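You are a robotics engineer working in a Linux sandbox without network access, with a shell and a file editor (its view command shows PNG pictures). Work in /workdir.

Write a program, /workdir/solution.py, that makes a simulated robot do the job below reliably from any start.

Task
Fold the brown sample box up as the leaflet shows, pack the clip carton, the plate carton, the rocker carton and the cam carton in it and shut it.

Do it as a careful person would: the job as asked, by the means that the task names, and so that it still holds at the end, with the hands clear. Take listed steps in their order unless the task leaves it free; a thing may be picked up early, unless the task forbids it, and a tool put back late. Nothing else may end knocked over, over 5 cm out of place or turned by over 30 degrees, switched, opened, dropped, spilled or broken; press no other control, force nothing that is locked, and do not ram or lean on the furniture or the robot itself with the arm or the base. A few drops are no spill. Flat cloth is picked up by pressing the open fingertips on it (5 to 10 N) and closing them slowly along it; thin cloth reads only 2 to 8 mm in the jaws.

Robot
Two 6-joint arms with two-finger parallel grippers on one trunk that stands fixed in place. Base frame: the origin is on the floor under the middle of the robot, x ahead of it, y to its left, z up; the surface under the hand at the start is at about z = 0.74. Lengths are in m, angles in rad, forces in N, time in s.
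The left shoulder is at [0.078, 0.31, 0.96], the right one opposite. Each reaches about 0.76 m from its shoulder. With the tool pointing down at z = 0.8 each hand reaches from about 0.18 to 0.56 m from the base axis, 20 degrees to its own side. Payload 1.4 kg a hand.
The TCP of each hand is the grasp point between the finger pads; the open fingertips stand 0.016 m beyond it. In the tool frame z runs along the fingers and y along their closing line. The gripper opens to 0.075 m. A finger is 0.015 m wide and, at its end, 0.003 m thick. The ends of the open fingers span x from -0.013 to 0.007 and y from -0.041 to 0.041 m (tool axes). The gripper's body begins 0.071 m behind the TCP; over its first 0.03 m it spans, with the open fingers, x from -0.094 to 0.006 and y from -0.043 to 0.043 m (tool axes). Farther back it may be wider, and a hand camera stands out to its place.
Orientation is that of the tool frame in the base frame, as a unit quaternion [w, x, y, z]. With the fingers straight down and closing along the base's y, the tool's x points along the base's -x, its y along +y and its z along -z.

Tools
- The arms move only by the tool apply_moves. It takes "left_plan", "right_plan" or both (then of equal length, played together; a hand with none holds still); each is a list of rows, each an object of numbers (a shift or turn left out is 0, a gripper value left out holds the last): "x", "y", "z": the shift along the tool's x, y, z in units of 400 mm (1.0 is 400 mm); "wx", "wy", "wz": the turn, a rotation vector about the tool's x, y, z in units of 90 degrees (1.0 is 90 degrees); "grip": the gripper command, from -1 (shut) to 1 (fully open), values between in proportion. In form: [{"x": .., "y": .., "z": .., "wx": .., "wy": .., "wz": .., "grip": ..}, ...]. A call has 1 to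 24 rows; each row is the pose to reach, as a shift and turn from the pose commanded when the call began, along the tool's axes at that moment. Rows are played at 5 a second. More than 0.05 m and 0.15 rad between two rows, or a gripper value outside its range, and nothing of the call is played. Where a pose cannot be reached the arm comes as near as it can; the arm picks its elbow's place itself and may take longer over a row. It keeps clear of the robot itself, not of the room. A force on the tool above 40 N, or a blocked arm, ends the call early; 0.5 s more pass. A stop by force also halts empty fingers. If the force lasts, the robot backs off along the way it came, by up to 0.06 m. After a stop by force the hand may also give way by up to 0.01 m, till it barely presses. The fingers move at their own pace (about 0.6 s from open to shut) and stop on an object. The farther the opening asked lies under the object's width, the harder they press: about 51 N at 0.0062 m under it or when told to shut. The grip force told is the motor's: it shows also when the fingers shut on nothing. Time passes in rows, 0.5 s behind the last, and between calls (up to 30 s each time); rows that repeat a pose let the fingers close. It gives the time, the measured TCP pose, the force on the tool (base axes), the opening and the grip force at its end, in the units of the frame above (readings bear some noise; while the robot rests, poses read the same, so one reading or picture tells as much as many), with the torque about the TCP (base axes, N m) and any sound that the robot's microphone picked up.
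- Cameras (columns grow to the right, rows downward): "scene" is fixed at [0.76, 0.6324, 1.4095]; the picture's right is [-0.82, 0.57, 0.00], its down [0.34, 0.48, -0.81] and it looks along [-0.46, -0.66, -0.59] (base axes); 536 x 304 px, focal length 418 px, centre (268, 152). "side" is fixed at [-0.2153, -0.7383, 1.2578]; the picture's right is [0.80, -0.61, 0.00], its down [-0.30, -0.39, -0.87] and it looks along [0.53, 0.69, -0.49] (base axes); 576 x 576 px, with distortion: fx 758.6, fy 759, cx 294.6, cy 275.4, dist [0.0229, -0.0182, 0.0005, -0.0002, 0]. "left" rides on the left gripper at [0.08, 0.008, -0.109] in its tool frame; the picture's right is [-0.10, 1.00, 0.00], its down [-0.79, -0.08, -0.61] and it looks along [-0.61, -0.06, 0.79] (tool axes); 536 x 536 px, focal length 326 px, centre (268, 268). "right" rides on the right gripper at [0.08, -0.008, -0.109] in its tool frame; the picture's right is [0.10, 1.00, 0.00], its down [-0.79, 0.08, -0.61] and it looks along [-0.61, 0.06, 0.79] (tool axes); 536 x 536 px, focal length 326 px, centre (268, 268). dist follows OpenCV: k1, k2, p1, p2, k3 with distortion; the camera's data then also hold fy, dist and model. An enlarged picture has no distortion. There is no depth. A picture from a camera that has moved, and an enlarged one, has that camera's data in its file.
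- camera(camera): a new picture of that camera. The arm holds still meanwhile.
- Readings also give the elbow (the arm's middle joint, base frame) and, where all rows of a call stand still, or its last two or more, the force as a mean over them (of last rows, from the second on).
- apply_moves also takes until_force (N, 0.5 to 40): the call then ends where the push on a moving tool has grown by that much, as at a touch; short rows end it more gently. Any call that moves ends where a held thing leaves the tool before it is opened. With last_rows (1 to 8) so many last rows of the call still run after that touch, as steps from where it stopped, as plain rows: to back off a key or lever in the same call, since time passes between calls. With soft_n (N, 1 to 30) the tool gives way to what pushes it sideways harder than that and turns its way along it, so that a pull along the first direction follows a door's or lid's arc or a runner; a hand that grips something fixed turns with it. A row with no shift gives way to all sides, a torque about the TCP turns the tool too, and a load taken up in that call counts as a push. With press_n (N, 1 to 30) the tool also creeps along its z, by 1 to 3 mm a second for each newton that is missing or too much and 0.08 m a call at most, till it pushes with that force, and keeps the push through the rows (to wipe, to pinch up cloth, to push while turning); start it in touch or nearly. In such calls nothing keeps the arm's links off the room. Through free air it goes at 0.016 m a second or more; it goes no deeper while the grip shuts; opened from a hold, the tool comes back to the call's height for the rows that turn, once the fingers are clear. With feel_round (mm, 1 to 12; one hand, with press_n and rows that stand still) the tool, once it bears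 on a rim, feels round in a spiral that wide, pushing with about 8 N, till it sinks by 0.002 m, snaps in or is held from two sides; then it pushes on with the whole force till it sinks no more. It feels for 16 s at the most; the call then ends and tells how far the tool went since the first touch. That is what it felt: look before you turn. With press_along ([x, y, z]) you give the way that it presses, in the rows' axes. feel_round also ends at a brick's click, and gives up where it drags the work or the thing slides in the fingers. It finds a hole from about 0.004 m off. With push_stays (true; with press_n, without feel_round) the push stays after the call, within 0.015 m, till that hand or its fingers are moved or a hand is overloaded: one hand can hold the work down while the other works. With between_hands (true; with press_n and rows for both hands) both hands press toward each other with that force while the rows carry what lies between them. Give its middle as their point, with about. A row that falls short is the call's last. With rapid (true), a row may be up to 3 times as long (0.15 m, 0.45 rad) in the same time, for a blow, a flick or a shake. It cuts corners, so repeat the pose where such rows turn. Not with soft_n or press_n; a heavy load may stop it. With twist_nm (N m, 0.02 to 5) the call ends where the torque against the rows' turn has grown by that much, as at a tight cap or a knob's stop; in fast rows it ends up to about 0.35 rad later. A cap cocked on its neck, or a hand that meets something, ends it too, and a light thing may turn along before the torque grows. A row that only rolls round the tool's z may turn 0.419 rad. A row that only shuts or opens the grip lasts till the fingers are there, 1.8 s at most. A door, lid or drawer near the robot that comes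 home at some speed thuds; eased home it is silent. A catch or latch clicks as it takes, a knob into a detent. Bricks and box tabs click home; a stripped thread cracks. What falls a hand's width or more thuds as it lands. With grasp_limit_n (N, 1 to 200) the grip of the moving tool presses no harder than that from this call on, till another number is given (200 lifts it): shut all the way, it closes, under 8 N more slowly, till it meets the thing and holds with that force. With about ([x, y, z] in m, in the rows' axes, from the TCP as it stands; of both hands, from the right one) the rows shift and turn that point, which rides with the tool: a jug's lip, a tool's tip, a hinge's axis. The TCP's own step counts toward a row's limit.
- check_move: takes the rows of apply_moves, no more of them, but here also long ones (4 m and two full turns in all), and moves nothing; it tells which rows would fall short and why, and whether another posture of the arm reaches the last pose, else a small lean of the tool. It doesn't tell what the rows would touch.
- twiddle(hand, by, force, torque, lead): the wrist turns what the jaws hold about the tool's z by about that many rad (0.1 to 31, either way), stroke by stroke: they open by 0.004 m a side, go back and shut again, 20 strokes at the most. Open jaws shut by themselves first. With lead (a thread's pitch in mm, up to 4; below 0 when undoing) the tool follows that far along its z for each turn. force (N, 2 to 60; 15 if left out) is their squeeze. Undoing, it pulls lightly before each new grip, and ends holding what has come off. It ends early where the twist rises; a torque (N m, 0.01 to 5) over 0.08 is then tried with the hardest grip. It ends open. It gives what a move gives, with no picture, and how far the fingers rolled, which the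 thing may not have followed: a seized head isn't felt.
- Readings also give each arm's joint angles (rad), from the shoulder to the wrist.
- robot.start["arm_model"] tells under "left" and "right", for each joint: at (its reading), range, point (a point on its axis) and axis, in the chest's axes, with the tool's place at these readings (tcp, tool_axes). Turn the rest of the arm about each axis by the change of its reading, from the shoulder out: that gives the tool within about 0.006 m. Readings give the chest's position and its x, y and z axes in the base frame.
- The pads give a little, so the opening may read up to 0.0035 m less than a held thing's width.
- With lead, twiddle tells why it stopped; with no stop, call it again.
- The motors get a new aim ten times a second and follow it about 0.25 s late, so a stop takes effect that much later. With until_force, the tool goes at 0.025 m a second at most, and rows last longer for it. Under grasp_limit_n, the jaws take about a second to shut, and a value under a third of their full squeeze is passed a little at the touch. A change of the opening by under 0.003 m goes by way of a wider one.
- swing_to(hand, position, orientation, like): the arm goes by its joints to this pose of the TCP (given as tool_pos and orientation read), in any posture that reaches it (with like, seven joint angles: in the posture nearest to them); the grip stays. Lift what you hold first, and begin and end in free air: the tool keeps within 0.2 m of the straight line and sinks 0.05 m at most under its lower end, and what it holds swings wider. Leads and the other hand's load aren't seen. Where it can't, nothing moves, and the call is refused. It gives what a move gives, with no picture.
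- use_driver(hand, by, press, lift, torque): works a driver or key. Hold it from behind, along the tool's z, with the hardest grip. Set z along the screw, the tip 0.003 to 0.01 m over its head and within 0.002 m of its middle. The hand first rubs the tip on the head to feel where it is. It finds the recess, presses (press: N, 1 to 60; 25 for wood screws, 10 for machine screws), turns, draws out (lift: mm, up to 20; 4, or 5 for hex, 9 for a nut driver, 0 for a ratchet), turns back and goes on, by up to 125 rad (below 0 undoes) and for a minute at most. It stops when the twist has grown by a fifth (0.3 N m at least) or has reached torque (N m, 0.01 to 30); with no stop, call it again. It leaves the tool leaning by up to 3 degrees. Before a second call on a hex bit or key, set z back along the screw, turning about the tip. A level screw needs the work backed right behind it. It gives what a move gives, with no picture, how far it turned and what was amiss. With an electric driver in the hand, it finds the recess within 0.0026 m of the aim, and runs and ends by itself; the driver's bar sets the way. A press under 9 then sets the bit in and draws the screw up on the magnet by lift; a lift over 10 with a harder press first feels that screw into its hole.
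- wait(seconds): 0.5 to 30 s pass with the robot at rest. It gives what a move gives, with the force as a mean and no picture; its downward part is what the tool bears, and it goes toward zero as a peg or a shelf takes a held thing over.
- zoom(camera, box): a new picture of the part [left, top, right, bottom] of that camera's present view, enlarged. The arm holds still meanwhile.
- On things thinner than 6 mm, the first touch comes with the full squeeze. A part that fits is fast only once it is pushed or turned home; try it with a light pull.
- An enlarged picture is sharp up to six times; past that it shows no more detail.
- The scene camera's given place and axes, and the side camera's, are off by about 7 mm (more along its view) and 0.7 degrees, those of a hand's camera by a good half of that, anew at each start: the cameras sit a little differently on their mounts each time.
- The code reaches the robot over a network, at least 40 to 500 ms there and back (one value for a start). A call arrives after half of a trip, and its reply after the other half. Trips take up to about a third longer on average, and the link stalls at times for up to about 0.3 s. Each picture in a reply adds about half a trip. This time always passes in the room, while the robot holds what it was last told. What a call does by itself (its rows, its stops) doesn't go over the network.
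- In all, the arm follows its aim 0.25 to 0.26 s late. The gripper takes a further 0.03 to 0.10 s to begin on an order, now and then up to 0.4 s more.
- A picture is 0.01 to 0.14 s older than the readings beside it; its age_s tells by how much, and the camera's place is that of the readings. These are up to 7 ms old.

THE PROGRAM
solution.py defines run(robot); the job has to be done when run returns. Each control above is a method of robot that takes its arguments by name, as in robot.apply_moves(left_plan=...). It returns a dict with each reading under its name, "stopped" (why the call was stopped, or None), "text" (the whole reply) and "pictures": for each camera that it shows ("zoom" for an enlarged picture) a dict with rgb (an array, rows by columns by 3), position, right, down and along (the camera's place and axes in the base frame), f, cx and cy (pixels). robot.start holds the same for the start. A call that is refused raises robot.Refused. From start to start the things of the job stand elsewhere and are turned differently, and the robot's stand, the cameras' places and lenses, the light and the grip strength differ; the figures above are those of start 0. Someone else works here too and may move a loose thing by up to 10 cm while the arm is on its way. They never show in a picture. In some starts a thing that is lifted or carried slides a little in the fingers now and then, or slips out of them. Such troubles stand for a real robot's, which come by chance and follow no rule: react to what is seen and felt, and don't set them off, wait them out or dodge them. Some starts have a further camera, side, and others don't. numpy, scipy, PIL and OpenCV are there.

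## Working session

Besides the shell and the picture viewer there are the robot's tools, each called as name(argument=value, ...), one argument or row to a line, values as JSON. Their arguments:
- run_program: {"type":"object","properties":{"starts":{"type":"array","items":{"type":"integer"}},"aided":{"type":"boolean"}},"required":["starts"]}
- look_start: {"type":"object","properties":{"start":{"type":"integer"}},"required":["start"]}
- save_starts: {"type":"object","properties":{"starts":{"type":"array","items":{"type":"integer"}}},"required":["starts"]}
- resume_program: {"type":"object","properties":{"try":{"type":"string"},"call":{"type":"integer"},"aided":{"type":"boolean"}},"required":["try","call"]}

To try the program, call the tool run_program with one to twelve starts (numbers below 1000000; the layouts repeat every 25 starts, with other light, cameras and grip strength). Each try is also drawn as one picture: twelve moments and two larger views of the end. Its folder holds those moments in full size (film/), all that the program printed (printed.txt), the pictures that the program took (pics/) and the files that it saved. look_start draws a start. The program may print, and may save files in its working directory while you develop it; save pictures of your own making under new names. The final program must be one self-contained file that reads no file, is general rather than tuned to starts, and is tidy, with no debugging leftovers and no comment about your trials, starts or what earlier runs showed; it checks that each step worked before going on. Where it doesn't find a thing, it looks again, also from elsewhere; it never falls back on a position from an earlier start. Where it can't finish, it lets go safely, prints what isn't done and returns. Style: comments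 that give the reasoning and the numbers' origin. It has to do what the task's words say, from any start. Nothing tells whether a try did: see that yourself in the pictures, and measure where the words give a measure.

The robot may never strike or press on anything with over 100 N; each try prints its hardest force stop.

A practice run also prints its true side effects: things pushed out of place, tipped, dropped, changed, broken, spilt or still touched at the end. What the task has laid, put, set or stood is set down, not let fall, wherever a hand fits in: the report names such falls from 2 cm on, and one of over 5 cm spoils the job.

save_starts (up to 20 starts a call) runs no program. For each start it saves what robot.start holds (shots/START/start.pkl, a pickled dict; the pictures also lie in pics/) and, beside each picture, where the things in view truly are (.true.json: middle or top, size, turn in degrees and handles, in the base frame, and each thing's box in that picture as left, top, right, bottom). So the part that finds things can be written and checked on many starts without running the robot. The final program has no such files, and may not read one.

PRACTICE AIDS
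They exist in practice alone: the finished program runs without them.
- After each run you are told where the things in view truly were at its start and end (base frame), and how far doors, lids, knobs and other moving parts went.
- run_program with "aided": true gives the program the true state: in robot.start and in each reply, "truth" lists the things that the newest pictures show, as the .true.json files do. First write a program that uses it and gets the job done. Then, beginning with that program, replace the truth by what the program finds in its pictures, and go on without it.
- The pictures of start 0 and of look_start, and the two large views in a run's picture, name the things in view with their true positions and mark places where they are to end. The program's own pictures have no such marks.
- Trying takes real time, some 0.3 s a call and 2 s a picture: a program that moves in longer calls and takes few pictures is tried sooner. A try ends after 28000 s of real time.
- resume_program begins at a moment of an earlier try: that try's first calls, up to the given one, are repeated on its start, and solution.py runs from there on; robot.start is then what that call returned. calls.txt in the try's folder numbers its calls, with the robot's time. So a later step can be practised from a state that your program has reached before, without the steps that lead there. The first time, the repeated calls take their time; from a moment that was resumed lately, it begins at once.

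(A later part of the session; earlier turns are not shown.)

```bash
cd /workdir && tail -n 150 runs/102_start318/calls.txt | cut -c1-150 | awk 'NR%1==0' | head -150; cat t70.py; cat t68.py
```

```text
1095 1709.4 s wait
1096 1709.5 s camera
1097 1710.7 s swing_to
1098 1711.7 s wait
1099 1711.8 s camera
1100 1713.6 s swing_to
1101 1715.2 s swing_to
1102 1716.4 s swing_to
1103 1717.4 s apply_moves
1104 1718.5 s wait
1105 1718.5 s camera
1106 1719.5 s apply_moves
1107 1721.1 s apply_moves
1108 1722.1 s apply_moves
1109 1723.0 s apply_moves
1110 1725.2 s apply_moves
1111 1726.2 s swing_to
1112 1727.9 s swing_to
1113 1728.8 s swing_to
1114 1729.8 s wait
1115 1729.9 s camera
1116 1731.4 s swing_to
1117 1732.5 s wait
1118 1732.5 s camera
1119 1734.0 s swing_to
1120 1735.1 s wait
1121 1735.1 s camera
1122 1736.8 s swing_to
1123 1738.4 s swing_to
1124 1739.4 s wait
1125 1739.5 s camera
1126 1741.1 s swing_to
1127 1742.2 s wait
1128 1742.2 s camera
1129 1743.7 s swing_to
1130 1744.8 s wait
1131 1744.8 s camera
1132 1749.1 s swing_to
1133 1750.9 s apply_moves
1134 1752.3 s swing_to
1135 1753.3 s wait
1136 1753.4 s camera
1137 1754.9 s apply_moves
1138 1757.1 s apply_moves
1139 1761.9 s apply_moves
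1140 1762.8 s apply_moves
1141 1763.5 s apply_moves
1142 1766.5 s apply_moves
1143 1768.0 s swing_to
1144 1769.3 s swing_to
1145 1770.4 s wait
1146 1770.5 s camera
1147 1772.5 s swing_to
1148 1773.5 s wait
1149 1773.6 s camera
1150 1775.2 s swing_to
1151 1776.3 s wait
1152 1776.3 s camera
1153 1778.2 s swing_to
1154 1779.4 s swing_to
1155 1780.5 s wait
1156 1780.5 s camera
1157 1781.9 s swing_to
1158 1782.9 s wait
1159 1783.0 s camera
1160 1787.4 s swing_to
1161 1789.2 s swing_to
1162 1790.3 s wait
1163 1790.3 s camera
1164 1791.8 s apply_moves
1165 1794.5 s apply_moves
1166 1797.7 s apply_moves
1167 1798.5 s apply_moves
1168 1801.3 s apply_moves
1169 1803.0 s swing_to
1170 1804.2 s swing_to
1171 1805.3 s wait
1172 1805.3 s camera
1173 1806.6 s swing_to
1174 1807.7 s wait
1175 1807.7 s camera
1176 1809.5 s swing_to
1177 1810.9 s swing_to
1178 1812.0 s wait
1179 1812.1 s camera
1180 1813.5 s swing_to
1181 1814.5 s wait
1182 1814.6 s camera
1183 1816.0 s swing_to
1184 1817.0 s wait
1185 1817.1 s camera
1186 1821.4 s swing_to
1187 1822.7 s swing_to
1188 1823.8 s wait
1189 1823.8 s camera
1190 1825.2 s swing_to
1191 1826.3 s swing_to
1192 1827.3 s wait
1193 1827.4 s camera
1194 1832.3 s swing_to
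1195 1833.3 s wait
1196 1833.4 s camera
1197 1834.8 s swing_to
1198 1835.5 s swing_to
1199 1836.6 s wait
1200 1836.7 s camera
1201 1841.4 s swing_to
1202 1842.5 s wait
1203 1842.5 s camera
1204 1844.1 s apply_moves
1205 1846.7 s apply_moves
1206 1850.7 s apply_moves
1207 1851.5 s apply_moves
1208 1854.5 s apply_moves
1209 1856.2 s swing_to
1210 1857.3 s wait
1211 1857.3 s camera
1212 1859.0 s swing_to
1213 1860.0 s wait
1214 1860.1 s camera
1215 1862.8 s swing_to
1216 1863.8 s wait
1217 1864.0 s camera
1218 1866.4 s swing_to
1219 1867.5 s wait
1220 1867.5 s camera
1221 1869.2 s swing_to
1222 1870.2 s wait
1223 1870.3 s camera
1224 1874.5 s swing_to
1225 1875.5 s wait
1226 1875.6 s camera
1227 1877.1 s swing_to
1228 1878.3 s swing_to
1229 1879.4 s wait
1230 1879.5 s camera
1231 1883.7 s swing_to
1232 1884.8 s wait
1233 1884.8 s camera
1234 1886.4 s swing_to
1235 1887.4 s wait
1236 1887.5 s camera
1237 1892.7 s swing_to
1238 1893.8 s wait
1239 1894.0 s camera
1240 1895.4 s swing_to
1241 1896.4 s wait
1242 1896.5 s camera
1243 1901.2 s swing_to
1244 1902.8 s swing_to
exec(open('off.py').read())
run=sys.argv[1]; calls=[int(a) for a in sys.argv[2:]]
ims=[]
for r in records(run):
    if r.get('call') in calls and 'pic' in r:
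        im=r['pic']['rgb'][:380,:,::-1].copy(); cv2.putText(im,str(r['call']),(3,370),0,.8,(255,255,255),2); ims.append(im)
sheet(ims,min(len(ims),3),400 if len(ims)>3 else None)
"""t68.py RUN:CALL ... : replay the choice of the next move"""
from t40 import *
def job_at(run,call):
    P=at_call(run,call); j=Job.__new__(Job); j.scene,j.planner,j.layout=P.scene,P,Layout(P)
    j.place,j.slack,j.tidied=None,dict(FLAT),[]
    return j
def pl(T): x,y,a=place_of(T); return f'{x/MM:.0f},{y/MM:.0f},{a:.0f}'
if __name__=='__main__':
  for a in sys.argv[1:]:
    run,call=a.split(':'); j=job_at(run,int(call)); j.slack=dict.fromkeys(FLAT,1.5); t=time.time()
    steps=agenda(j.scene.folds,j.slack); print(a,pl(j.scene.box),{k:pl(v) for k,v in j.scene.cartons.items()},[(type(s).__name__,s.name) for s in steps[:3]],round(j.scene.folds['lid flap'],1))
    print(' here',[round(j.planner.plan(s,j.scene.box).room/MM) for s in steps[:3]])
    place=j.layout.place_for(steps); print(' place',pl(place),[round(j.planner.plan(s,place).room/MM) for s in steps[:3]])
    for s,p in j.layout.slides_toward(place): print('  ',type(s).__name__,pl(j.scene.box@s.moves[-1]),p.side,round(p.room/MM),p.way.style)
    print(' ',round(time.time()-t),'s')
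```

```bash
cd /workdir && cat src/65_scene.py
```

```text
# ---------------------------------------------------------------- looking

def lookouts(arm):
    """Some thousand postures from which a hand's camera looks down at the table."""
    low, high = (-1.3, -0.6, 0.6, math.pi - 1.1, -0.8, -1.9), (1.3, 1.3, 2.7, math.pi + 0.5, 0.8, 1.9)
    q = np.random.default_rng(0).uniform(low, high, (30000, 6))
    q[:, 3] -= q[:, 1] + q[:, 2]  # what was drawn is the hand's whole pitch
    x, _, z = chain(arm.side, q)[2][:, :3, 3].T
    return q[(joint_room(q) > 0.1) & (x > 0.2) & (z > TABLE + 0.1) & (z < TABLE + 0.42)]


class Scene:
    """What is known of the things on the table."""

    def __init__(self):
        self.ground, self.box, self.folds, self.cartons = Unknown, on_table(0.4, 0, 0), dict(FLAT), {}

    @property
    def packed(self):
        """The cartons that lie in the box, with their poses in its frame."""
        local = {name: inv(self.box) @ carton for name, carton in self.cartons.items()}
        return {name: T for name, T in local.items() if is_locked(self.folds) and lies_inside(T)}

    @property
    def slots(self):
        """A place in the box for each carton, so that those which are packed lie nearest to theirs."""
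        packed, slots = self.packed, [pose(p=np.array((*slot, CARD)) * MM) for slot in SLOTS]
        return min((dict(zip(CARTON_COLOURS, order)) for order in itertools.permutations(slots)),
                   key=lambda places: sum(apart(places[name], carton)[0] for name, carton in packed.items()))

    @property
    def free_slots(self):
        """The slots still to be filled, each moved aside by half as much as the other carton of its row has strayed."""
        slots, packed = self.slots, self.packed
        strayed = {slots[name][1, 3]: np.clip((carton - slots[name])[0, 3], -0.01, 0.01) for name, carton in packed.items()}
        return [pose(p=X * strayed.get(slot[1, 3], 0) / 2) @ slot for name, slot in slots.items() if name not in packed]

    @property
    def missing(self):
        return [name for name in CARTON_COLOURS if name not in self.cartons]

    @property
    def panels(self):
        return folded(self.box, self.folds)

    @property
    def shape(self):
        return Shape(numbers_of(self.box, self.folds))

    def move_box(self, box):
        self.cartons.update({name: box @ T for name, T in self.packed.items()})
        self.box = box


class Eyes:
    """Takes the hands' cameras to where they see best, and keeps the scene up to date."""

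    def __init__(self, mover):
        self.mover, self.arms, self.scene = mover, mover.arms, mover.scene
        self.lookouts = {side: lookouts(arm) for side, arm in self.arms.items()}
        self.alarmed = False

    def picture(self, side):
        self.mover.rig.call("wait", seconds=0.5)  # a swing ends before the arm is at rest, and pictures are up to 0.14 s old
        picture = self.mover.rig.call("camera", camera=side)["pictures"][side]
        return View(self.arms[side], self.arms[OTHER[side]], picture)

    def in_sight(self, side, points):
        """For each lookout: which points it has in the clear part of its picture, and where its camera is."""
        arm = self.arms[side]
        cameras = arm.camera_pose(self.lookouts[side])
        pixels, depths = arm.project(cameras, points)
        aside, row = abs(pixels[..., 0] - arm.centre[0]), pixels[..., 1]
        steep = unit(cameras[:, None, :3, 3] - points)[..., 2] > 0.5
        return (depths > 0.1) & (aside < 255) & (row > 12) & (row < FINGERTIP_ROW + aside / 4) & steep, cameras[:, :3, 3]

    def look_from(self, side, merits, target=None):
        """A view from the best lookout that the arm can get to."""
        postures = self.lookouts[side][np.argsort(-merits)[:1500]]
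        postures = postures[self.mover.planner.free_room(side, postures, FULL_GAP, alone=True) > 0.025]
        for q in postures[:20]:
            try:
                needed = balls(side, np.linspace(self.arms[side].q, q, 5)[1:], FULL_GAP)
                if target is not None:
                    needed = np.vstack([needed, needed[-1:] + 0.7 * (target - needed[-1, 0])])
                self.mover.make_room(OTHER[side], needed)
                self.mover.swing(side, q)
                return self.picture(side)
            except Setback:
                self.mover.let_go()
        raise Setback(f"the {side} camera can't get a view")

    def survey(self):
        """Views that together cover all within reach."""
        spots = np.array([(x, y, TABLE) for x in np.arange(0.2, 0.9, 0.05) for y in np.arange(-0.7, 0.75, 0.05)])
        spots = spots[np.hypot(spots[:, 0], np.maximum(abs(spots[:, 1]) - 0.25, 0)) < 0.87]
        views, wanted = [], np.ones(len(spots))
        for side in SIDES * 3:
            self.mover.rig.set_grip(side, 4)
            sight = self.in_sight(side, spots)[0]
            views.append(self.look_from(side, sight @ wanted))
            wanted *= 1 - 0.8 * sample(views[-1].free, views[-1].pixels(spots))
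        return views

    def align(self, views, matches):
        """Take the newest views into the calibration, first roughly and then ever more finely."""
        scene, new = self.scene, views[len(matches):]
        for reach in (24, 12, 5, 3):
            shifts = [view.offset(scene.panels, 80) if reach == 24 else 0 for view in new]
            found = [view.match(scene.box, FLAT, reach, shift) for view, shift in zip(new, shifts)]
            scene.box = calibrate(self.arms, views, matches + found, scene.box, reach / 6)
        matches += found

    def calibrating_views(self):
        """Find the blank, and learn the arms' errors from many views of it."""
        scene, views, matches = self.scene, self.survey(), []
        scene.box, share = find_box(views, FLAT, range(-180, 180, 6))
        if share < 0.3:
            raise Setback("the blank is not in sight")
        self.align(views, matches)
        scene.ground = Ground(views, scene.box, scene.panels)
        rim = np.vstack(scene.panels)[::3]
        for side in SIDES:
            sight, places = self.in_sight(side, rim[rim[:, 0] > 0.17])
            good = np.minimum(sight.mean(1), 0.6) * 20 - 10 * np.maximum(places[:, 2] - TABLE - 0.3, 0)
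            for _ in range(10):
                # The less a posture is like the earlier ones, the more it tells.
                novelty = cdist(self.lookouts[side], [view.q for view in views if view.arm.side == side], "seuclidean",
                                V=self.lookouts[side].var(0)).min(1)
                views.append(self.look_from(side, good + novelty))
                self.align(views, matches)
        scene.box = calibrate(self.arms, views, [view.match(scene.box, FLAT, 3) for view in views], scene.box, 0.5)
        if sum(scene.shape.doubt(view) > 0.2 for view in views) > 1:
            raise Setback("the views of the blank disagree; it may have been moved")
        return views

    def get_bearings(self):
        scene = self.scene
        for arm in self.arms.values():
            arm.set_errors(USUAL_ERRORS)
        views = self.calibrating_views()
        scene.cartons = {name: carton for name in CARTON_COLOURS if (carton := find_carton(views, name, scene.panels)) is not None}
        for name in scene.missing:
            self.search_for(name)
        own_things = scene.panels + [apply(carton, 1.4 * CARTON_CORNERS) for carton in scene.cartons.values()]
        scene.ground = Ground(views, scene.box, own_things)

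    def views_of(self, points, most, steepness=2):
        """Ever more views of some points, each from another direction; steepness is the worth of one from straight above."""
        middle, views = points.mean(0), []
        sights = {side: self.in_sight(side, points) for side in SIDES}
        while len(views) < most:
            merits = {}
            for side, (sight, places) in sights.items():
                directions, earlier = unit(places - middle), [-Z] + [unit(view.camera[:3, 3] - middle) for view in views]
                novelty = np.minimum(cdist(directions, earlier).min(1), 0.7)
                effort = 8 * np.linalg.norm(places - middle, axis=1) + 0.2 * abs(self.lookouts[side] - self.arms[side].q).max(1)
                merits[side] = 10 * sight.mean(1) + 4 * novelty + steepness * directions[:, 2] - effort
            side = max(SIDES, key=lambda side: merits[side].max())
            views.append(self.look_from(side, merits[side], middle))
            yield views

    def look_at_box(self, guesses, unsure):
        """Look from ever more sides until the box's place and the angles of the unsure panels are known."""
        scene = self.scene
        corners = dict(zip(PANELS, scene.shape.placed(SLABS)))
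        points = np.vstack([own[::4] for own in corners.values()] + [corners[name] for name in unsure[:1] * 4])
        guesses = [numbers_of(scene.box, scene.folds), *guesses]
        enough = np.r_[0.0012, 0.0012, 0.5, [2.5 if name in unsure[:1] else np.inf for name in PANELS]]
        for views in itertools.islice(self.views_of(points[points[:, 0] > BEAM[1, 0]], 5), 1, None):
            numbers, spread = fit_shape(views, guesses, unsure)
            shape = Shape(numbers)
            doubt = np.mean([shape.doubt(view) for view in views])
            if doubt < 0.08 and (spread < enough).all():
                break
            if doubt > 0.08:
                guesses += [numbers, numbers_of(find_box(views, shape.folds, numbers[2] + np.arange(-60, 61, 6))[0], shape.folds)]
                unsure = list(dict.fromkeys(unsure + loose(shape.folds)))
        if doubt > 0.25 or spread[:2].max() > 0.004:
            scene.move_box(find_box(self.survey(), scene.folds, range(-180, 180, 6))[0])
            raise Setback("the box doesn't look as it should")
        scene.move_box(shape.box)
        scene.folds = shape.folds
        self.note_cartons(views)

    def note_cartons(self, views):
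        """Bring up to date the loose cartons that these views show, and forget those whose places are bare."""
        cartons = self.scene.cartons
        for name in cartons.keys() - self.scene.packed.keys():
            found, spot = find_carton(views, name, self.scene.panels, cartons[name]), apply(cartons[name], CARTON_CORNERS * (0.6, 0.6, 1))
            if found is not None:
                cartons[name] = found
            elif any(view.sees(spot).all() and sample(np.float32(view.table), view.pixels(spot)).mean() > 0.6 for view in views):
                self.look_at_carton(name)

    def look_inside(self):
        """Bring the packed cartons up to date, if the lid leaves them in sight."""
        if self.scene.folds["back wall"] + self.scene.folds["lid"] < 110:
            for name in self.scene.packed:
                self.look_at_carton(name)

    def look_at_carton(self, name, *other_places):
        """Look for a carton where it should be, then at the other places, then everywhere."""
        scene = self.scene
        for near in (scene.cartons[name], *other_places):
            for views in self.views_of(apply(near, CARTON_CORNERS * (3, 4, 1)), 3, 20 if name in scene.packed else 2):
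                if (found := find_carton(views[-1:], name, scene.panels, near)) is not None:
                    scene.cartons[name] = found
                    if name in scene.packed:
                        # Measured from the box in the same view, its place is free of the arm's error.
                        scene.cartons[name] = scene.box @ inv(self.shape_in(views[-1]).box) @ found
                    return
        del scene.cartons[name]
        self.search_for(name)

    def search_for(self, name):
        """Look over the whole table, and closer at whatever has a carton's colour."""
        for spot in spots_of(self.survey(), name)[:4]:
            near = on_table(*spot, 0)
            for views in self.views_of(apply(near, CARTON_CORNERS * (3, 4, 1)), 2):
                if (found := find_carton(views, name, self.scene.panels, near)) is not None:
                    self.scene.cartons[name] = found
                    return

    def shape_in(self, view):
        """The box, folded about as is known, at the place where one view shows it."""
        folds = self.scene.folds
        give = [4 if name in loose(folds) else 0.01 for name in PANELS]
        return Shape(refine([view], numbers_of(self.scene.box, folds), np.r_[0.008, 0.008, 2, give], (14, 6, 3))[0])

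    def box_from(self, view):
        """Where the box lies for a hand that is just above its work. It has to be about where it was seen before."""
        shape = self.shape_in(view)
        alarmed = apart(shape.box, self.scene.box)[0] > 0.011 or shape.doubt(view) > 0.15
        # A second alarm right after the box was looked at again is this one view's fault.
        self.alarmed = alarmed and not self.alarmed
        if self.alarmed:
            raise Setback("the box has been moved")
        return self.scene.box if alarmed else shape.box

    def confirm(self, side, name):
        """Look at a carton from just above, and tell whether it lies near enough to where it was for the plan to hold."""
        scene = self.scene
        carton, found = scene.cartons[name], find_carton([self.picture(side)], name, scene.panels, scene.cartons[name])
        if found is None:
            raise Setback(f"the {name} is gone")
        scene.cartons[name] = min(found, found @ pose(rot(Z * math.pi)), key=lambda T: apart(carton, T)[1])
        self.alarmed = np.greater(apart(carton, scene.cartons[name]), np.multiply((0.012, 12 * DEG), 1 + self.alarmed)).any()
        return not self.alarmed
```

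```bash
cd /workdir && cat src/40_plan.py; ls runs/102_start318/pics | grep png | tail -n 50 | tr '\n' ' '; grep -n camera runs/102_start318/calls.txt | wc -l; cat off.py | head -60; cat t40.py
```

```text
# ---------------------------------------------------------------- planning

BEAM = np.array([[-0.2, -0.45, 0.79], [0.16, 0.45, 0.865]])  # the crossbeam that the arms stand on
COLUMN_RADIUS = 0.085  # of the column under it
ROOM_NEEDED, ROOM_WANTED = 0.006, 0.03
SELF_MARGIN = 0.01  # about what the robot keeps between the commanded poses of its arms
ROOM_PER_RAD = 0.2  # to weigh a joint's room to its limit against a distance

BULK = np.r_[0, 9, 10, 14, 23, 24, FINGERS.stop:len(RADII) - 1]  # the balls that matter between the arms

# One way to do a step: its keys by phase, how much less it is liked (in m of room), and what it was made from.
Way = namedtuple("Way", "phases dislike style", defaults=[()])
# What the other hand does meanwhile: its choice of ways to press, during which phases, the shapes that the box
# goes through then, and the balls that must not meet the box.
Help = namedtuple("Help", "choice phases shapes keeps_off", defaults=[ALL_BALLS])
Plan = namedtuple("Plan", "cost room side way helps")
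NO_PLAN = Plan(np.inf, -1.0, None, None, [])
Rated = namedtuple("Rated", "ways cost room balls aimed")


def outline_of(way):
    """A few keys that stand for the whole motion, each with the name of its phase."""
    return [(phase, keys[i]) for phase, keys in way.phases.items()
            for i in sorted({*range(0, len(keys), min(4, max(len(keys) // 2, 1))), len(keys) - 1})]


class Choice:
    """Ways to do the same thing, with the keys that outline them in one array."""

    def __init__(self, ways):
        self.ways, self.dislike = ways, np.array([way.dislike for way in ways])
        self.keys = stacked([stacked([k for _, k in outline_of(way)]) for way in ways])


def between(a, b):
    """The least distance between two arms, for each row of poses of the first against all poses of the second."""
    a, b, radii = a[..., BULK, :], b[..., BULK, :].reshape(-1, 3), RADII[BULK]
    d = (cdist(a.reshape(-1, 3), b) - np.tile(radii, len(b) // len(radii))).min(1)
    return (d.reshape(a.shape[:-1]) - radii).reshape(len(a), -1).min(1)


def tightness(room):
    return np.maximum(ROOM_WANTED - room, 0) ** 2 / ROOM_WANTED + (room < ROOM_NEEDED) * 0.2


def pressing(R, point, place, press, dislike, coming_from=None):
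    """The way to press down with the fingertips. The jaws stay ajar, or they would count as gripping.

    A fingertip that leans by about 48 degrees has no hold on card, so no way uses that lean.
    """
    down = key(R, point, place, 4, force=-press * Z)
    coming_from = Z / 2 - R[:, 2] if coming_from is None else coming_from
    above = down._replace(T=pose(p=coming_from * (65 - place[2] * 2 / 3) * MM) @ down.T, force=np.zeros(3))
    return Way({"above": [above], "down": [down]}, dislike)


@functools.lru_cache
def pins(spots, press, leans=(18, 32, 43)):
    """Ways to pin the blank at one of these spots, the first ones best. A pin withstands nearly half its press sideways."""
    ways = []
    for camera_side in range(0, 360, 45):
        for lean, toward in [(0, 0), *itertools.product(leans, range(0, 360, 30))]:
            R = facing(camera_side, lean, toward)
            ways += [pressing(R, lowest_corner(R, 4), spot, press, lean * 1e-4 + i * 0.003) for i, spot in enumerate(spots)]
    return Choice(ways)


class Planner:
    """Chooses among ways by the room that they leave to the joints' limits and to all that is in the way."""

    def __init__(self, arms, scene):
        self.arms, self.scene = arms, scene
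        self.tried = []  # a step that has to be repeated is done in another way than before, if a good one is left

    def static_room(self, side, centres):
        hand, r = centres[..., :-5, :], RADII[:-5]
        own = np.linalg.norm(hand[..., None, :] - centres[..., None, -2:, :], axis=-1).min(-1) - RADII[-1]
        stand = block_distance(hand, ARM_BASE[side] - 0.1 * Z, ARM_BASE[side] + 0.02 * Z) - 0.065
        room = np.minimum.reduce([own, stand, block_distance(hand, *BEAM), self.scene.ground.distance(hand)]) - r
        return np.minimum(room.min(-1), (hand[..., 2] - r - TABLE - 0.01)[..., BEHIND_FINGERS].min(-1))

    def rate(self, choice, side, step, box, shapes, part):
        """Those ways that one hand can take. Only this part of its balls has to keep off the box."""
        arm, frames = self.arms[side], box @ step.moves
        T = frames[:, None] @ choice.keys.T[:, None]  # by way, frame and key
        q = joints_for(side, T)
        limits = joint_room(q - arm.errors[0])
        fit = np.flatnonzero(limits.min((1, 2)) > 0)
        if not len(fit):
            return Rated([], [], [], [], [])
        T, keys = T[fit], Key(*(field[fit] for field in choice.keys))
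        aims, gaps = np.stack([arm.aim(frame, keys) for frame in frames], 1), keys.gap[:, None]
        centres, aimed = balls(side, q[fit], gaps), balls(side, aims, gaps)
        boxes = frames if step.name == "box" else [box] * len(frames)
        local = np.stack([apply(inv(B), centres[:, i, :, part]) for i, B in enumerate(boxes)], 1)
        tips = centres[..., (0, len(FINGER_BALLS)), :]
        rooms = [ROOM_PER_RAD * np.minimum(limits[fit], joint_room(aims)),
                 self.static_room(side, centres),
                 # The robot holds back from itself by the commanded pose, so that one needs room too.
                 block_distance(aimed, *BEAM) - RADII - 0.005,
                 # An arm that is aimed too far from where it stands counts as blocked.
                 0.05 + 0.004 * np.linalg.norm(keys.force, axis=-1).max(1)[:, None, None]
                 - np.linalg.norm((chain(side, aims)[2] - T)[..., :3, 3], axis=-1),
                 3 * (np.min([box_distance(local, folds) for folds in shapes], 0) - RADII[part]),  # the box's place is known best
                 np.where(tips[..., 2] < TABLE + 0.012, self.scene.ground.on_table(tips) - 0.005, 1)]
        rooms = np.array([room.reshape(len(fit), -1).min(1) for room in rooms])
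        repeats = [self.tried.count((step.name, side, choice.ways[i].style)) for i in fit]
        cost = tightness(rooms).sum(0) + choice.dislike[fit] + 0.006 * np.array(repeats)
        for name, carton in self.scene.cartons.items():
            if name != step.name:
                cost += np.clip(0.006 - carton_distance(centres, RADII, carton).min((1, 2, 3)), 0, 0.015)
        order = [i for i in np.argsort(cost) if rooms[:, i].min() > 0]
        return Rated([choice.ways[i] for i in fit[order]], cost[order], rooms.min(0)[order], centres[order], aimed[order])

    def card_clears(self, step, box):
        """Whether the panels that a step raises get past the beam, which the flat blank may lie under."""
        points = [np.vstack(folded(box, folds)) for h in step.helps for folds in h.shapes[1:]]
        return all(block_distance(own, *BEAM).min() > 0.012 for own in points)

    def plan(self, step, box):
        """The best way to do a step if the box lies so, with the other hand's part in it."""
        best = NO_PLAN
        for side in SIDES if self.card_clears(step, box) else ():
            own = self.rate(step.choice, side, step, box, [step.folds], step.keeps_off)
            helpers = [self.rate(h.choice, OTHER[side], step, box, h.shapes, h.keeps_off) for h in step.helps if own.ways]
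            if not all(rated.ways for rated in helpers):
                continue
            for way, cost, room, centres, aimed in zip(*own):
                if cost + sum(rated.cost[0] for rated in helpers) > best.cost - 0.001:
                    break
                chosen = []
                for h, rated in zip(step.helps, helpers):
                    meanwhile = [h.phases is None or phase in h.phases for phase, _ in outline_of(way)]
                    keys = slice(None if h.phases else -1, None)  # it may come or go in the middle of the step
                    gaps = np.min([between(theirs[:, i, keys], c[meanwhile]) - margin
                                   for ours, theirs, margin in ((centres, rated.balls, 0.003), (aimed, rated.aimed, SELF_MARGIN))
                                   for i, c in enumerate(ours)], 0)
                    i = np.argmin(rated.cost + tightness(gaps))
                    cost, room = cost + rated.cost[i] + tightness(gaps[i]), min(room, rated.room[i], gaps[i])
                    chosen.append(rated.ways[i])
                if room > 0 and cost < best.cost:
                    best = Plan(cost, room, side, way, chosen)
        return best

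    def free_room(self, side, q, gap, alone=False):
        """The room of an arm that is to touch nothing; alone, if the other arm will make way."""
        centres = balls(side, q, gap)
        box = box_distance(apply(inv(self.scene.box), centres), self.scene.folds) - RADII
        above = (centres[..., 2] - RADII).min(-1) - TABLE - 0.03
        room = np.minimum.reduce([self.static_room(side, centres), box.min(-1), above])
        return room if alone else np.minimum(room, between(centres, self.arms[OTHER[side]].balls))

    def rests(self, side):
        """Postures high above the table, from the middle to the arm's own side."""
        s = 1 if side == "left" else -1
        poses = [pose(facing(180 + s * turn, lean), ARM_BASE[side] + reach * heading(s * turn) + height * Z)
                 for turn in (-35, -10, 15, 38, 60) for reach, height, lean in ((0.27, 0.0, 8), (0.36, 0.08, 25))]
        return joints_for(side, np.array(poses))

    def route(self, side, goal):
        """Postures to swing through to a goal: straight if that is clear, else by way of higher ones."""
        arm = self.arms[side]
        start = arm.q

        def shifted(q, shift):
            return joints_for(side, pose(p=shift) @ chain(side, q)[2])

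        def postures(*stops):
            return np.vstack([stops[0]] + [np.linspace(a, b, 3 + int(np.abs(b - a).max() / 0.1)) for a, b in zip(stops, stops[1:])])

        def room(*stops):
            return self.free_room(side, postures(*stops), arm.gap).min()

        def is_clear(stops, growth):
            """Only near its ends may a route be as tight as they are: the room asked for grows with the distance from them."""
            q = postures(*stops)
            rooms, places = self.free_room(side, q, arm.gap), chain(side, q)[2][:, :3, 3]
            asked = (rooms[[0, -1]] - 0.003 + growth * cdist(places, places[[0, -1]])).min(1)
            return all(joint_room(q) > 0.02 for q in stops[1:-1]) and (rooms >= np.minimum(asked, 0.015 + growth / 5)).all()

        def way_out(q):
            """Short straight moves from a tight place toward more room."""
            stops = [q]
            while len(stops) < 4 and room(stops[-1]) < 0.03:
                tries = [shifted(stops[-1], 0.04 * unit(v)) for v in itertools.product((-1, 0, 1), (-1, 0, 1), (0.3, 1.5))]
                tries = [q for q in tries if joint_room(q) > 0.02 and room(stops[-1], q) > room(stops[-1]) - 0.001]
                if not tries:
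                    break
                stops.append(max(tries, key=room))
            return stops

        for ends, growth in ((lambda q: [q], 0.1), (way_out, 0.1), (way_out, 0)):
            out, back = ends(start), ends(goal)[::-1]
            a, b = out[-1], back[0]
            middles = [[]]
            for height in (0.05, 0.1, 0.16):
                middles += [[shifted((a + b) / 2, height * Z)], [shifted(a, height * Z), shifted(b, height * Z)]]
            for rest in sorted(self.rests(side), key=lambda q: abs(2 * q[0] - a[0] - b[0])):
                middles += [[rest], [np.r_[rest[:5], a[5]], np.r_[rest[:5], b[5]]]]
            if not growth:
                middles += [[q] for q in np.random.default_rng(0).normal((a + b) / 2, 0.5, (150, 6)) if joint_room(q) > 0.02]
            for middle in middles:
                if is_clear([a, *middle, b], growth):
                    return out[1:] + middle + back
        return None


647_right.png 650_right.png 669_left.png 673_left.png 678_right.png 697_left.png 701_left.png 706_right.png 725_left.png 730_left.png 735_right.png 757_left.png 760_right.png 764_right.png 796_left.png 800_right.png 805_left.png 815_right.png 818_left.png 822_right.png 832_left.png 837_right.png 840_right.png 850_left.png 854_right.png 857_right.png 868_right.png 872_left.png 876_right.png 888_right.png 892_left.png 895_right.png 904_right.png 908_right.png 911_right.png 920_right.png 923_right.png 926_right.png 937_right.png 941_right.png 944_right.png 954_right.png 957_right.png 962_left.png 972_right.png 975_left.png 978_right.png 988_right.png 992_right.png 995_right.png 210
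"""offline harness: rebuild views of a run"""
import os
os.environ['OMP_NUM_THREADS']='1'; os.environ['OPENBLAS_NUM_THREADS']='1'
import sys,glob,pickle,time
for f in sorted(glob.glob('/workdir/src/*.py')): exec(compile(open(f).read(),f,'exec'))
np.set_printoptions(precision=3,suppress=True,linewidth=200)
def load(run):
    d=sorted(glob.glob(f'/workdir/runs/{run}*'))[-1]; D=pickle.load(open(d+'/shots.pkl','rb'))
    class R: start=D['start']
    job=Job(R); job.arms=job.mover.arms; views=[]
    for s in D['shots']:
        if s['cam'] not in SIDES or s['zoom']: continue
        for h,a in job.arms.items(): a.reading,a.gap=s['read'][h]; a.q=joints_for(h,a.reading)
        v=View(job.arms[s['cam']],job.arms[OTHER[s['cam']]],s['pic']); v.rgb=s['pic']['rgb']; v.truth=s['truth']; v.t=s['t']; v.shot=s; views.append(v)
    return job,views,D
def draw(v,solids,pts=None,text=''):
    im=(v.rgb[...,::-1]*(0.5+0.5*v.free[...,None])).astype(np.uint8)[:400].copy()
    for c in solids: cv2.polylines(im,[(v.pixels(c[len(c)//2:])*16).astype(np.int32)],True,(0,255,255),1,cv2.LINE_AA,4)
    if pts is not None:
        for p in pts: cv2.circle(im,tuple(p.round().astype(int).tolist()),1,(0,0,255),-1)
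    cv2.putText(im,text,(3,392),0,.7,(255,255,255),2); return im
def sheet(ims,n,w=None):
    if w: ims=[cv2.resize(i,(w,i.shape[0]*w//i.shape[1]),interpolation=cv2.INTER_AREA) for i in ims]
    ims=ims+[ims[0]*0]*(-len(ims)%n); cv2.imwrite('/workdir/v/m.png',np.vstack([np.hstack(ims[i:i+n]) for i in range(0,len(ims),n)]))
def loadcal(run):
    job,views,D=load(run); E,job.scene.box=pickle.load(open(f'/workdir/v/err_{run}.pkl','rb'))
    for h,a in job.arms.items(): a.set_errors(E[h])
    for v in views: v.camera=v.arm.camera_pose(v.q)
    return job,views,D
SURVEYS='054_start4 054_start5 054_start6 054_start9 054_start12 054_start16 054_start18 054_start21 053_start22'.split()
def topmap(views,ground=None,k=2):
    ch=[from_above(views,lambda v:v.rgb[...,c]) for c in (2,1,0)]
    im=np.dstack([m for m,s in ch]).astype(np.uint8)
    im=cv2.resize(im,None,fx=k,fy=k)
    if ground is not None:
        for m,c in ((ground.inside>0,(0,255,0)),(ground.to_clutter==0,(0,0,255))):
            cs,_=cv2.findContours(cv2.resize(m.astype(np.uint8),None,fx=k,fy=k,interpolation=0),cv2.RETR_LIST,cv2.CHAIN_APPROX_NONE); cv2.drawContours(im,cs,-1,c,1)
        for f,L in ground.leaflets: poly(im,apply(f,[(0,-L/2,0),(0,L/2,0),(.03,0,0)]),(255,0,255),k)
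    return im
def poly(im,p,c,k=2): cv2.polylines(im,[(((cells_of(np.array(p))+.5)*k-.5)*16).astype(np.int32)],True,c,1,cv2.LINE_AA,4)
def upright(im,text='',k=2):
    im=im[50*k:220*k,60*k:300*k][::-1,::-1].copy(); cv2.putText(im,text,(3,18),0,.6,(0,255,255),2); return im
def records(run):
    d=sorted(glob.glob(f'/workdir/runs/{run}'))[-1]; f=open(d+'/shots.pkl','rb')
    while True:
        try: yield pickle.load(f)
        except (EOFError,pickle.UnpicklingError): return
def views_of(run,upto=10**9,first=0):
    for r in records(run):
        if r['kind']=='start': arms={h:Arm(h,r['start']) for h in SIDES}
        if r['kind']=='cal': [arms[h].set_errors(r['errors'][h]) for h in SIDES]; cal=r; break
    V=[]
    for r in records(run):
        if r['kind']=='cal' and upto is None: break
        if r['kind']=='shot' and r['call']>=first:
            if upto and r['call']>upto: break
            for h,a in arms.items(): a.q,a.gap=r['read'][h]; a.reading=chain(h,a.q)[2]
            v=View(arms[r['cam']],arms[OTHER[r['cam']]],r['pic']); v.rgb=r['pic']['rgb']; v.r=r; V.append(v)
    return arms,V,cal
def ground_of(run):
"""t40.py run call: plan the next fold from the state at that call"""
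from off import *
import time
def load(run,call):
    for r in records(run):
        if r['kind']=='start': arms={h:Arm(h,r['start']) for h in SIDES}
        if r['kind']=='cal':
            [arms[h].set_errors(r['errors'][h]) for h in SIDES]; g=Ground.__new__(Ground); vars(g).update(r['ground'] if 'wall' in r['ground'] else vars(ground_of(run)))
        if r.get('call',1e9)<=call: S=r
        if r.get('call',0)>call: break
    s=Scene(); s.ground,s.box,s.folds,s.cartons=g,S['box'],S['folds'],S['cartons']; return Planner(arms,s)
def describe(w):
    R=list(w.phases.values())[1][0].T; return f'cam {bearing(R[:,0]):.0f} lean {math.acos(-R[2,2]*.99999)/DEG:.0f}>{bearing(-R[:,2]):.0f} x{R[0,3]/MM:.0f} y{R[1,3]/MM:.0f}'
def show(step,p): print(type(step).__name__,step.name,p.side,round(p.room/MM),*([describe(p.way),'|',*map(describe,p.helps)] if p.way else []))
if __name__=='__main__':
  for a in sys.argv[1:]:
    run,call=a.split(':'); P=load(run,int(call)); step=next_fold(P.scene.folds,dict.fromkeys(FLAT,3)); t=time.time(); p=P.plan(step,P.scene.box); show(step,p)
    for side,w in [(p.side,p.way)]+[(OTHER[p.side],h) for h in p.helps] if p.way else []:
        print('   ',max((round(np.linalg.norm((chain(side,P.arms[side].aim(P.scene.box,k))[2]-P.scene.box@k.T)[:3,3])/MM),round(np.linalg.norm(k.force)),ph) for ph,k in outline_of(w)),end='')
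    print()
def at_call(run,call):
    """planner with the arms as they stood after a call"""
    import re,json
    P=load(run,call)
    for blk in re.split(r'\n(?=\d+ [a-z_]+ )',open(f'runs/{run}/texts.txt').read()):
        if int(blk.split()[0])<=call and 'joint angles' in blk: d={l.split(':')[0]:json.loads(l.split(':')[1]) for l in blk.split('\n') if l.startswith(('left_','right_'))}
    for a in P.arms.values(): a.read(d)
    return P
```

```bash
cd /workdir && python3 - <<'E'
import cv2,numpy as np,glob
d='runs/102_start318/pics/'
ims=[]
for c in (1096,1099,1105,1115,1118,1121,1125,1128,1131):
    f=glob.glob(d+f'{c}_*.png')[0]; im=cv2.imread(f); cv2.putText(im,f.split('/')[-1],(3,525),0,.8,(255,255,255),2); ims.append(cv2.resize(im,(400,400),interpolation=cv2.INTER_AREA))
cv2.imwrite('v/m.png',np.vstack([np.hstack(ims[i:i+3]) for i in (0,3,6)]))
E
cat runs/102_start318/pics/1105_*.json | head -c 900; echo; awk '/^class Carry/,/^class Slide/' src/50_steps.py; cat exp/dev.py
```

```text
class Carry(Step):
    """Take a carton from one pose to another, both in the box frame."""

    def __init__(self, folds, name, source, target):
        self.source, self.target = source, target
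        super().__init__(name, folds, {}, self.ways((0, 90, 180, 270), (0, 180), (-15, 0, 15, 30, 45)))

    def way(self, turn, flip, lean):
        width = CARTON[0 if turn % 180 else 1]

        def at(carton, yaw, gap, grip=None):
            return key(carton[:3, :3] @ facing(yaw, lean), (0, 0, TIP - 6), apply(carton, 11 * MM * Z) / MM, gap, grip)

        take, put = at(self.source, turn, width, 0), at(self.target, turn + flip, width, 0)
        wide, loose = at(self.source, turn, width + (12 if lies_inside(self.source) else 20)), at(self.target, turn + flip, width + 7)
        return Way({
            "above": [raised(wide, 70)],
            "down": [wide],
            "grip": [take] * 3,
            "lift": [raised(take, 75)],
            "over": [raised(put, 75)],
            "near": [raised(put, 30)],
            "lower": [raised(put, 8), raised(put, -4)],
            "open": [loose],
            "leave": [raised(loose, 70)],
        }, abs(lean) * 2e-4 + (0.015 if turn % 180 else 0))

    def run(self, hands):
        self.source = hands.carton
        hands.revise()
        hands.go("above")
        hands.go("down", 15)
        hands.expect_at("down", 11)
        hands.go("grip", 6, grasp_limit_n=25)
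        hands.go("lift", 15)
        hands.expect_gap(CARTON[1] - 5)
        try:
            hands.swing("over")
            self.set_down(hands)
        except Setback:
            if hands.rig.arms[hands.side].holds_carton:
                hands.frame = hands.mover.scene.box
                hands.swing("lift")
                hands.go("grip", 8)
            raise
        hands.go("open")
        hands.go("leave", 15)

    def set_down(self, hands):
        hands.expect_gap(CARTON[1] - 5)
        if lies_inside(self.target):
            view, held = hands.eyes.picture(hands.side), inv(hands.plan.way.phases["grip"][0].T) @ self.source
            hands.frame = pose(p=-slip_of(view, self.name, held)) @ hands.eyes.box_from(view)
        try:
            hands.go("near", 12)
            hands.expect_gap(CARTON[1] - 5)
            hands.make_up_for("near")
            hands.go("lower", 8)
            hands.expect_at("lower", 16)
        except Setback:
            hands.go("over", 15)
            raise


class Nudge(Step):
    """Push a packed carton off a wall. The jaws straddle the wall, so that it guides a finger down into the gap, and open."""

    def __init__(self, folds, name, source, wall):
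        self.out, self.thickness = PANELS[wall].out, 10 if wall == "front wall" else CARD
        corners = apply(source, CARTON_CORNERS) / MM
        self.target = pose(p=(PACKING_SPACE[wall] - 10 - (corners @ self.out).max()) * MM * self.out) @ source
        # Pushed toward its outermost corner, a carton that lies askew turns back.
        spot = np.clip((corners.mean(0) + foremost(corners / 3, self.out) * 3) / 2, -40, 40) * (1 - abs(self.out) - Z)
        self.place = spot + (HALF_BASE + (CARD - self.thickness) / 2) * self.out
        super().__init__(name, folds, {}, self.ways((1, -1), (0, 12, 25, 35)))

    def way(self, sense, lean):
        def at(height, play):
            return key(R, (0, 0, TIP), self.place + height * Z, self.thickness + play)

        R = jaw_axes(self.out, sense, 0, lean)
        fingers = (finger_points(R, 0, WALL - 13) - (0, 0, TIP)) @ R.T + self.place
        into_corner = max(abs(fingers @ np.cross(Z, self.out)).max() - 66, 0)
        return Way({
            "above": [at(95, 24)],
            "down": [at(33, 24)],
            "push": [at(33, 1), at(33, 1), at(13, 1), at(13, 1), at(13, 27), at(13, 27), at(33, 27)],
            "leave": [at(95, 27)],
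        }, lean * 1e-4 + into_corner * 1e-3)

    def run(self, hands):
        hands.go("down", 15)
        for _ in range(2):  # a finger that finds no gap at first makes one, by drawing the carton along under its tip
            hands.go("push", 6, grasp_limit_n=8)
        hands.go("leave", 15)


class Topple(Step):
    """Push a packed carton that stands on edge over, toward its slot."""

    keeps_off = ALL_BALLS

    def __init__(self, folds, name, source, slot):
        self.middle, self.target = apply(source, CARTON_CORNERS).mean(0) * (1, 1, 0) / MM, slot
        self.ahead = source[:3, 2] * math.copysign(1, source[:3, 2] @ (slot[:3, 3] / MM - self.middle))
        super().__init__(name, folds, {}, self.ways(range(0, 360, 45), (0, 15, 30)))

    def way(self, camera_side, lean):
        """The shut fingers rise with the face that they push; else their friction would hold it down."""
        behind, past = (key(facing(camera_side, lean), (0, 0, TIP), self.middle + along * self.ahead + height * Z, 4)
                        for along, height in ((-26, 31), (15, 48)))
        return Way({"above": [raised(behind, 60)], "push": [behind, past], "leave": [raised(past, 60)]}, lean * 2e-4)

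    def run(self, hands):
        hands.go("push", 8)
        hands.go("leave", 15)


class Drag(Step):
    """Draw a carton that is too far off to be gripped nearer, under the fingertips of the outstretched hand."""

    keeps_off = ALL_BALLS

    def __init__(self, folds, name, source, spot, box):
        self.source, self.target, self.box = source, pose(source[:3, :3], (*spot[:2], source[2, 3])), box
        self.moves = np.array([np.eye(4), self.target @ inv(source)])
        ways = self.ways(SIDES, (-12, 0, 12), (-105, -85, -65, 65, 85, 105), (30, 41, 55, 60, 64), (7, 5, 3.5))
        super().__init__(name, folds, {}, ways)

    def way(self, side, aside, camera_side, lean, press):
        home = bearing(apply(inv(self.box), ARM_BASE[side]) - self.source[:3, 3])
        R = facing(home + aside + camera_side, lean, home + aside)
        return pressing(R, lowest_corner(R, 4), self.source[:3, 3] / MM + CARTON[2] * Z, press, lean * 1e-4 + (7 - press) * 0.001, Z)

    def run(self, hands):
        hands.frame = hands.frame @ pose(p=(hands.carton - self.source)[:3, 3])
        hands.drag()


class Slide(Step):
import pickle,time,traceback
TXT=open('texts.txt','w'); LOG=open('log.txt','w'); PK=open('shots.pkl','wb')
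np.set_printoptions(precision=3,suppress=True,linewidth=200)
def log(*a):
    print(' '.join(map(str,a)).replace("'",'').replace('right ','R').replace('left ','L').replace('np.float64','').replace(' carton','').replace('. ',' ').replace('.]',']'),file=LOG); LOG.flush()
TRUTH={}; NOW=[0]; CALLS=[0]; TAG=['']; JOB=[]
_call=Rig.call
def take(r):
    NOW[0]=r.get('time',NOW[0])
    for t in r.get('truth',[]): TRUTH[t['name'].replace('brown sample box','').strip()]=dict(t,t=NOW[0])
def dump(**d): pickle.dump(d,PK); PK.flush()
def state(): s=JOB[0].scene; return dict(box=s.box,folds=dict(s.folds),cartons=dict(s.cartons))
def call(self,name,**a):
    try: r=_call(self,name,**a)
    except Setback as e: log('  REFUSED',e,a.get('hand'),*[x.q.round(2) for x in self.arms.values()],np.round(a.get('like',0),2)); raise
    CALLS[0]+=1; take(r)
    print(CALLS[0],name,r['text'],file=TXT,flush=True)
    for l in r['text'].split('\n'):
        if not l.startswith(('left_','right_','time','chest','taken','left joints','right joints','stops so')) and 'times; it has' not in l: log('  NOTE',l[:160])
    if r.get('pictures') and a['camera'] in SIDES:
        dump(kind='shot',cam=a['camera'],pic=r['pictures'][a['camera']],read={h:(x.q,x.gap) for h,x in self.arms.items()},truth=dict(TRUTH),t=NOW[0],tag=TAG[0],call=CALLS[0],**state())
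    return r
Rig.call=call
def angles(age=0): return {k:v['now'] for k,v in TRUTH.items() if 'now' in v and v['t']>=NOW[0]-age}
def true_box():
    b=TRUTH['']; return on_table(*b['centre'][:2],b['yaw']-180)
SEEN={}
def changes(A,SEEN=SEEN,tol=2.5):
    d={k:round(v) for k,v in A.items() if abs(v-SEEN.get(k,0))>tol}; SEEN.update(d); return d
FIXED={}
def zoom(job,cam,at=(0,0,30),size=0.35):
    rig=job.mover.rig
    if cam not in FIXED: FIXED[cam]=rig.call('camera',camera=cam)['pictures'][cam]
    c=FIXED[cam]; p=apply(job.scene.box,np.array(at)*MM)
    d=np.array([c['right'],c['down'],c['along']])@(p-c['position']); u,v=c['cx']+c['f']*d[0]/d[2],c['cy']+c['f']*d[1]/d[2]
    H,W=c['rgb'].shape[:2]; b=min(H/2,c['f']*size/2/d[2]); a=b*W/H
    u=np.clip(u,a,W-a); v=np.clip(v,b,H-b)
    rig.call('zoom',camera=cam,box=[int(u-a),int(v-b),int(u+a),int(v+b)])
FILM={}; PHASE=['']
def ints(v): return ','.join(str(int(round(x))) for x in v)
def state_of(h,side,k):
    arm=h.rig.arms[side]; Bi=inv(h.frame)
    return f'err {ints((apply(Bi@arm.pose,k.at)-apply(k.T,k.at))/MM)} gap {arm.gap:.0f}/{k.gap:.0f} sq {arm.squeeze:.0f} F {ints(Bi[:3,:3]@arm.force)}'
def slid(h):
    if '' not in TRUTH or TRUTH['']['t']<NOW[0]: return ''
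    d=place_of(inv(h.frame)@GAUGE[0]@true_box())*(1e3,1e3,1); return 'box '+ints(d) if abs(d).max()>2.5 else ''
_go=Hands.go
def go(self,phase,*a,**k):
    PHASE[0]=phase; _go(self,phase,*a,**k); more=''
    f=FILM.get(type(self.step).__name__+'.'+phase)
    if f: zoom(JOB[0],*f); more=changes(angles(),PHASE_SEEN,1.5); more=f'{more} {slid(self)}'
    log(f'    {phase}:',state_of(self,self.side,self.plan.way.phases[phase][-1]),more)
Hands.go=go; PHASE_SEEN={}
def describe(w):
    R=list(w.phases.values())[1][0].T; return f'cam {bearing(R[:,0]):.0f} lean {math.acos(-R[2,2]*.99999)/DEG:.0f}>{bearing(-R[:,2]):.0f} x{R[0,3]/MM:.0f}'
def pl(T): return ints(place_of(T)*(1000,1000,1))
_attempt=Job.attempt; _perform=Hands.perform
def perform(self):
    PHASE[0]='approach'
    try: r=_perform(self)
    except Setback as e: log('  SETBACK',PHASE[0],str(e)[:90]); raise
    if not r: log('  REPLAN')
    return r
Hands.perform=perform
def attempt(self,step,plan):
    to=self.scene.box@step.moves[-1] if step.name=='box' else self.scene.box@step.target if hasattr(step,'target') else None
    log(f'#{CALLS[0]} {type(step).__name__} {step.name} {plan.side[0]}{plan.room/MM:.0f}',describe(plan.way),'|',*map(describe,plan.helps),'' if to is None else 'to '+pl(to))
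    dump(kind='step',type=type(step).__name__,name=step.name,result=step.result,call=CALLS[0],**state()); TAG[0]=step.name
    _attempt(self,step,plan); s=self.scene
    log('  =>',pl(s.cartons[step.name]) if step.name in s.cartons else pl(s.box),changes(s.folds),extra(self))
def extra(job):
    if '' not in TRUTH: return ''
    s=job.scene; d=(place_of(s.box)-place_of(GAUGE[0]@true_box()))*(1e3,1e3,1); d[2]=wrap(d[2]); A=angles(12)
    bad={k:round(v) for k,v in A.items() if abs(v-s.folds[k])>4.5 and k not in hidden(s.folds)}
    return (f'OFF {ints(d)} ' if TRUTH['']['t']>NOW[0]-12 and (np.hypot(*d[:2])>5.5 or abs(d[2])>1.5) else '')+(f'TRUE {bad}' if bad else '')
Job.attempt=attempt
_bearings=Eyes.get_bearings
def bearings(self):
    _bearings(self); dump(kind='cal',errors={h:a.errors for h,a in self.arms.items()},ground=vars(self.scene.ground),**state()); log('box',pl(self.scene.box),{n:pl(c) for n,c in self.scene.cartons.items()})
    if '' in TRUTH: GAUGE[0]=pose(p=self.scene.box[:3,3]-true_box()[:3,3])
Eyes.get_bearings=bearings; GAUGE=[np.eye(4)]
_run=run; _init=Job.__init__; _print=print; _work=Job.work; _fit=fit_shape
def init(self,robot): _init(self,robot); JOB.append(self)
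Job.__init__=init
def work(self):
    try: _work(self)
    except Setback as e: log('WORK',e); raise
Job.work=work
def fit_shape(views,guesses,unsure):
    n,left=_fit(views,guesses,unsure); log(f'    look {len(views)}:',[round(Shape(n).doubt(v),2) for v in views],(left[:3]*(1e3,1e3,1)).round(1),[(round(n[3+i]),round(left[3+i],1)) for i in map(list(PANELS).index,unsure[:3])]); return n,left
EXTRA=[0]
class Enough(Exception): pass
def run(robot):
    if not all(h in robot.start.get('pictures',{}) for h in SIDES):
        pics={}
        for h in SIDES: r=robot.camera(camera=h); pics[h]=r['pictures'][h]
        robot.start.update(robot.wait(seconds=0.5)); robot.start['pictures']=pics; EXTRA[0]=3
    take(robot.start); dump(kind='start',start=robot.start); t=time.time()
    try: _run(robot)
    except Enough as e: log('GAVE UP',e)
    except Exception: log(traceback.format_exc())
    log(f'end {NOW[0]:.0f}s real {time.time()-t:.0f}s calls {CALLS[0]}')Traceback (most recent call last):
  File "<stdin>", line 5, in <module>
IndexError: list index out of range
cat: 'runs/102_start318/pics/1105_*.json': No such file or directory
```

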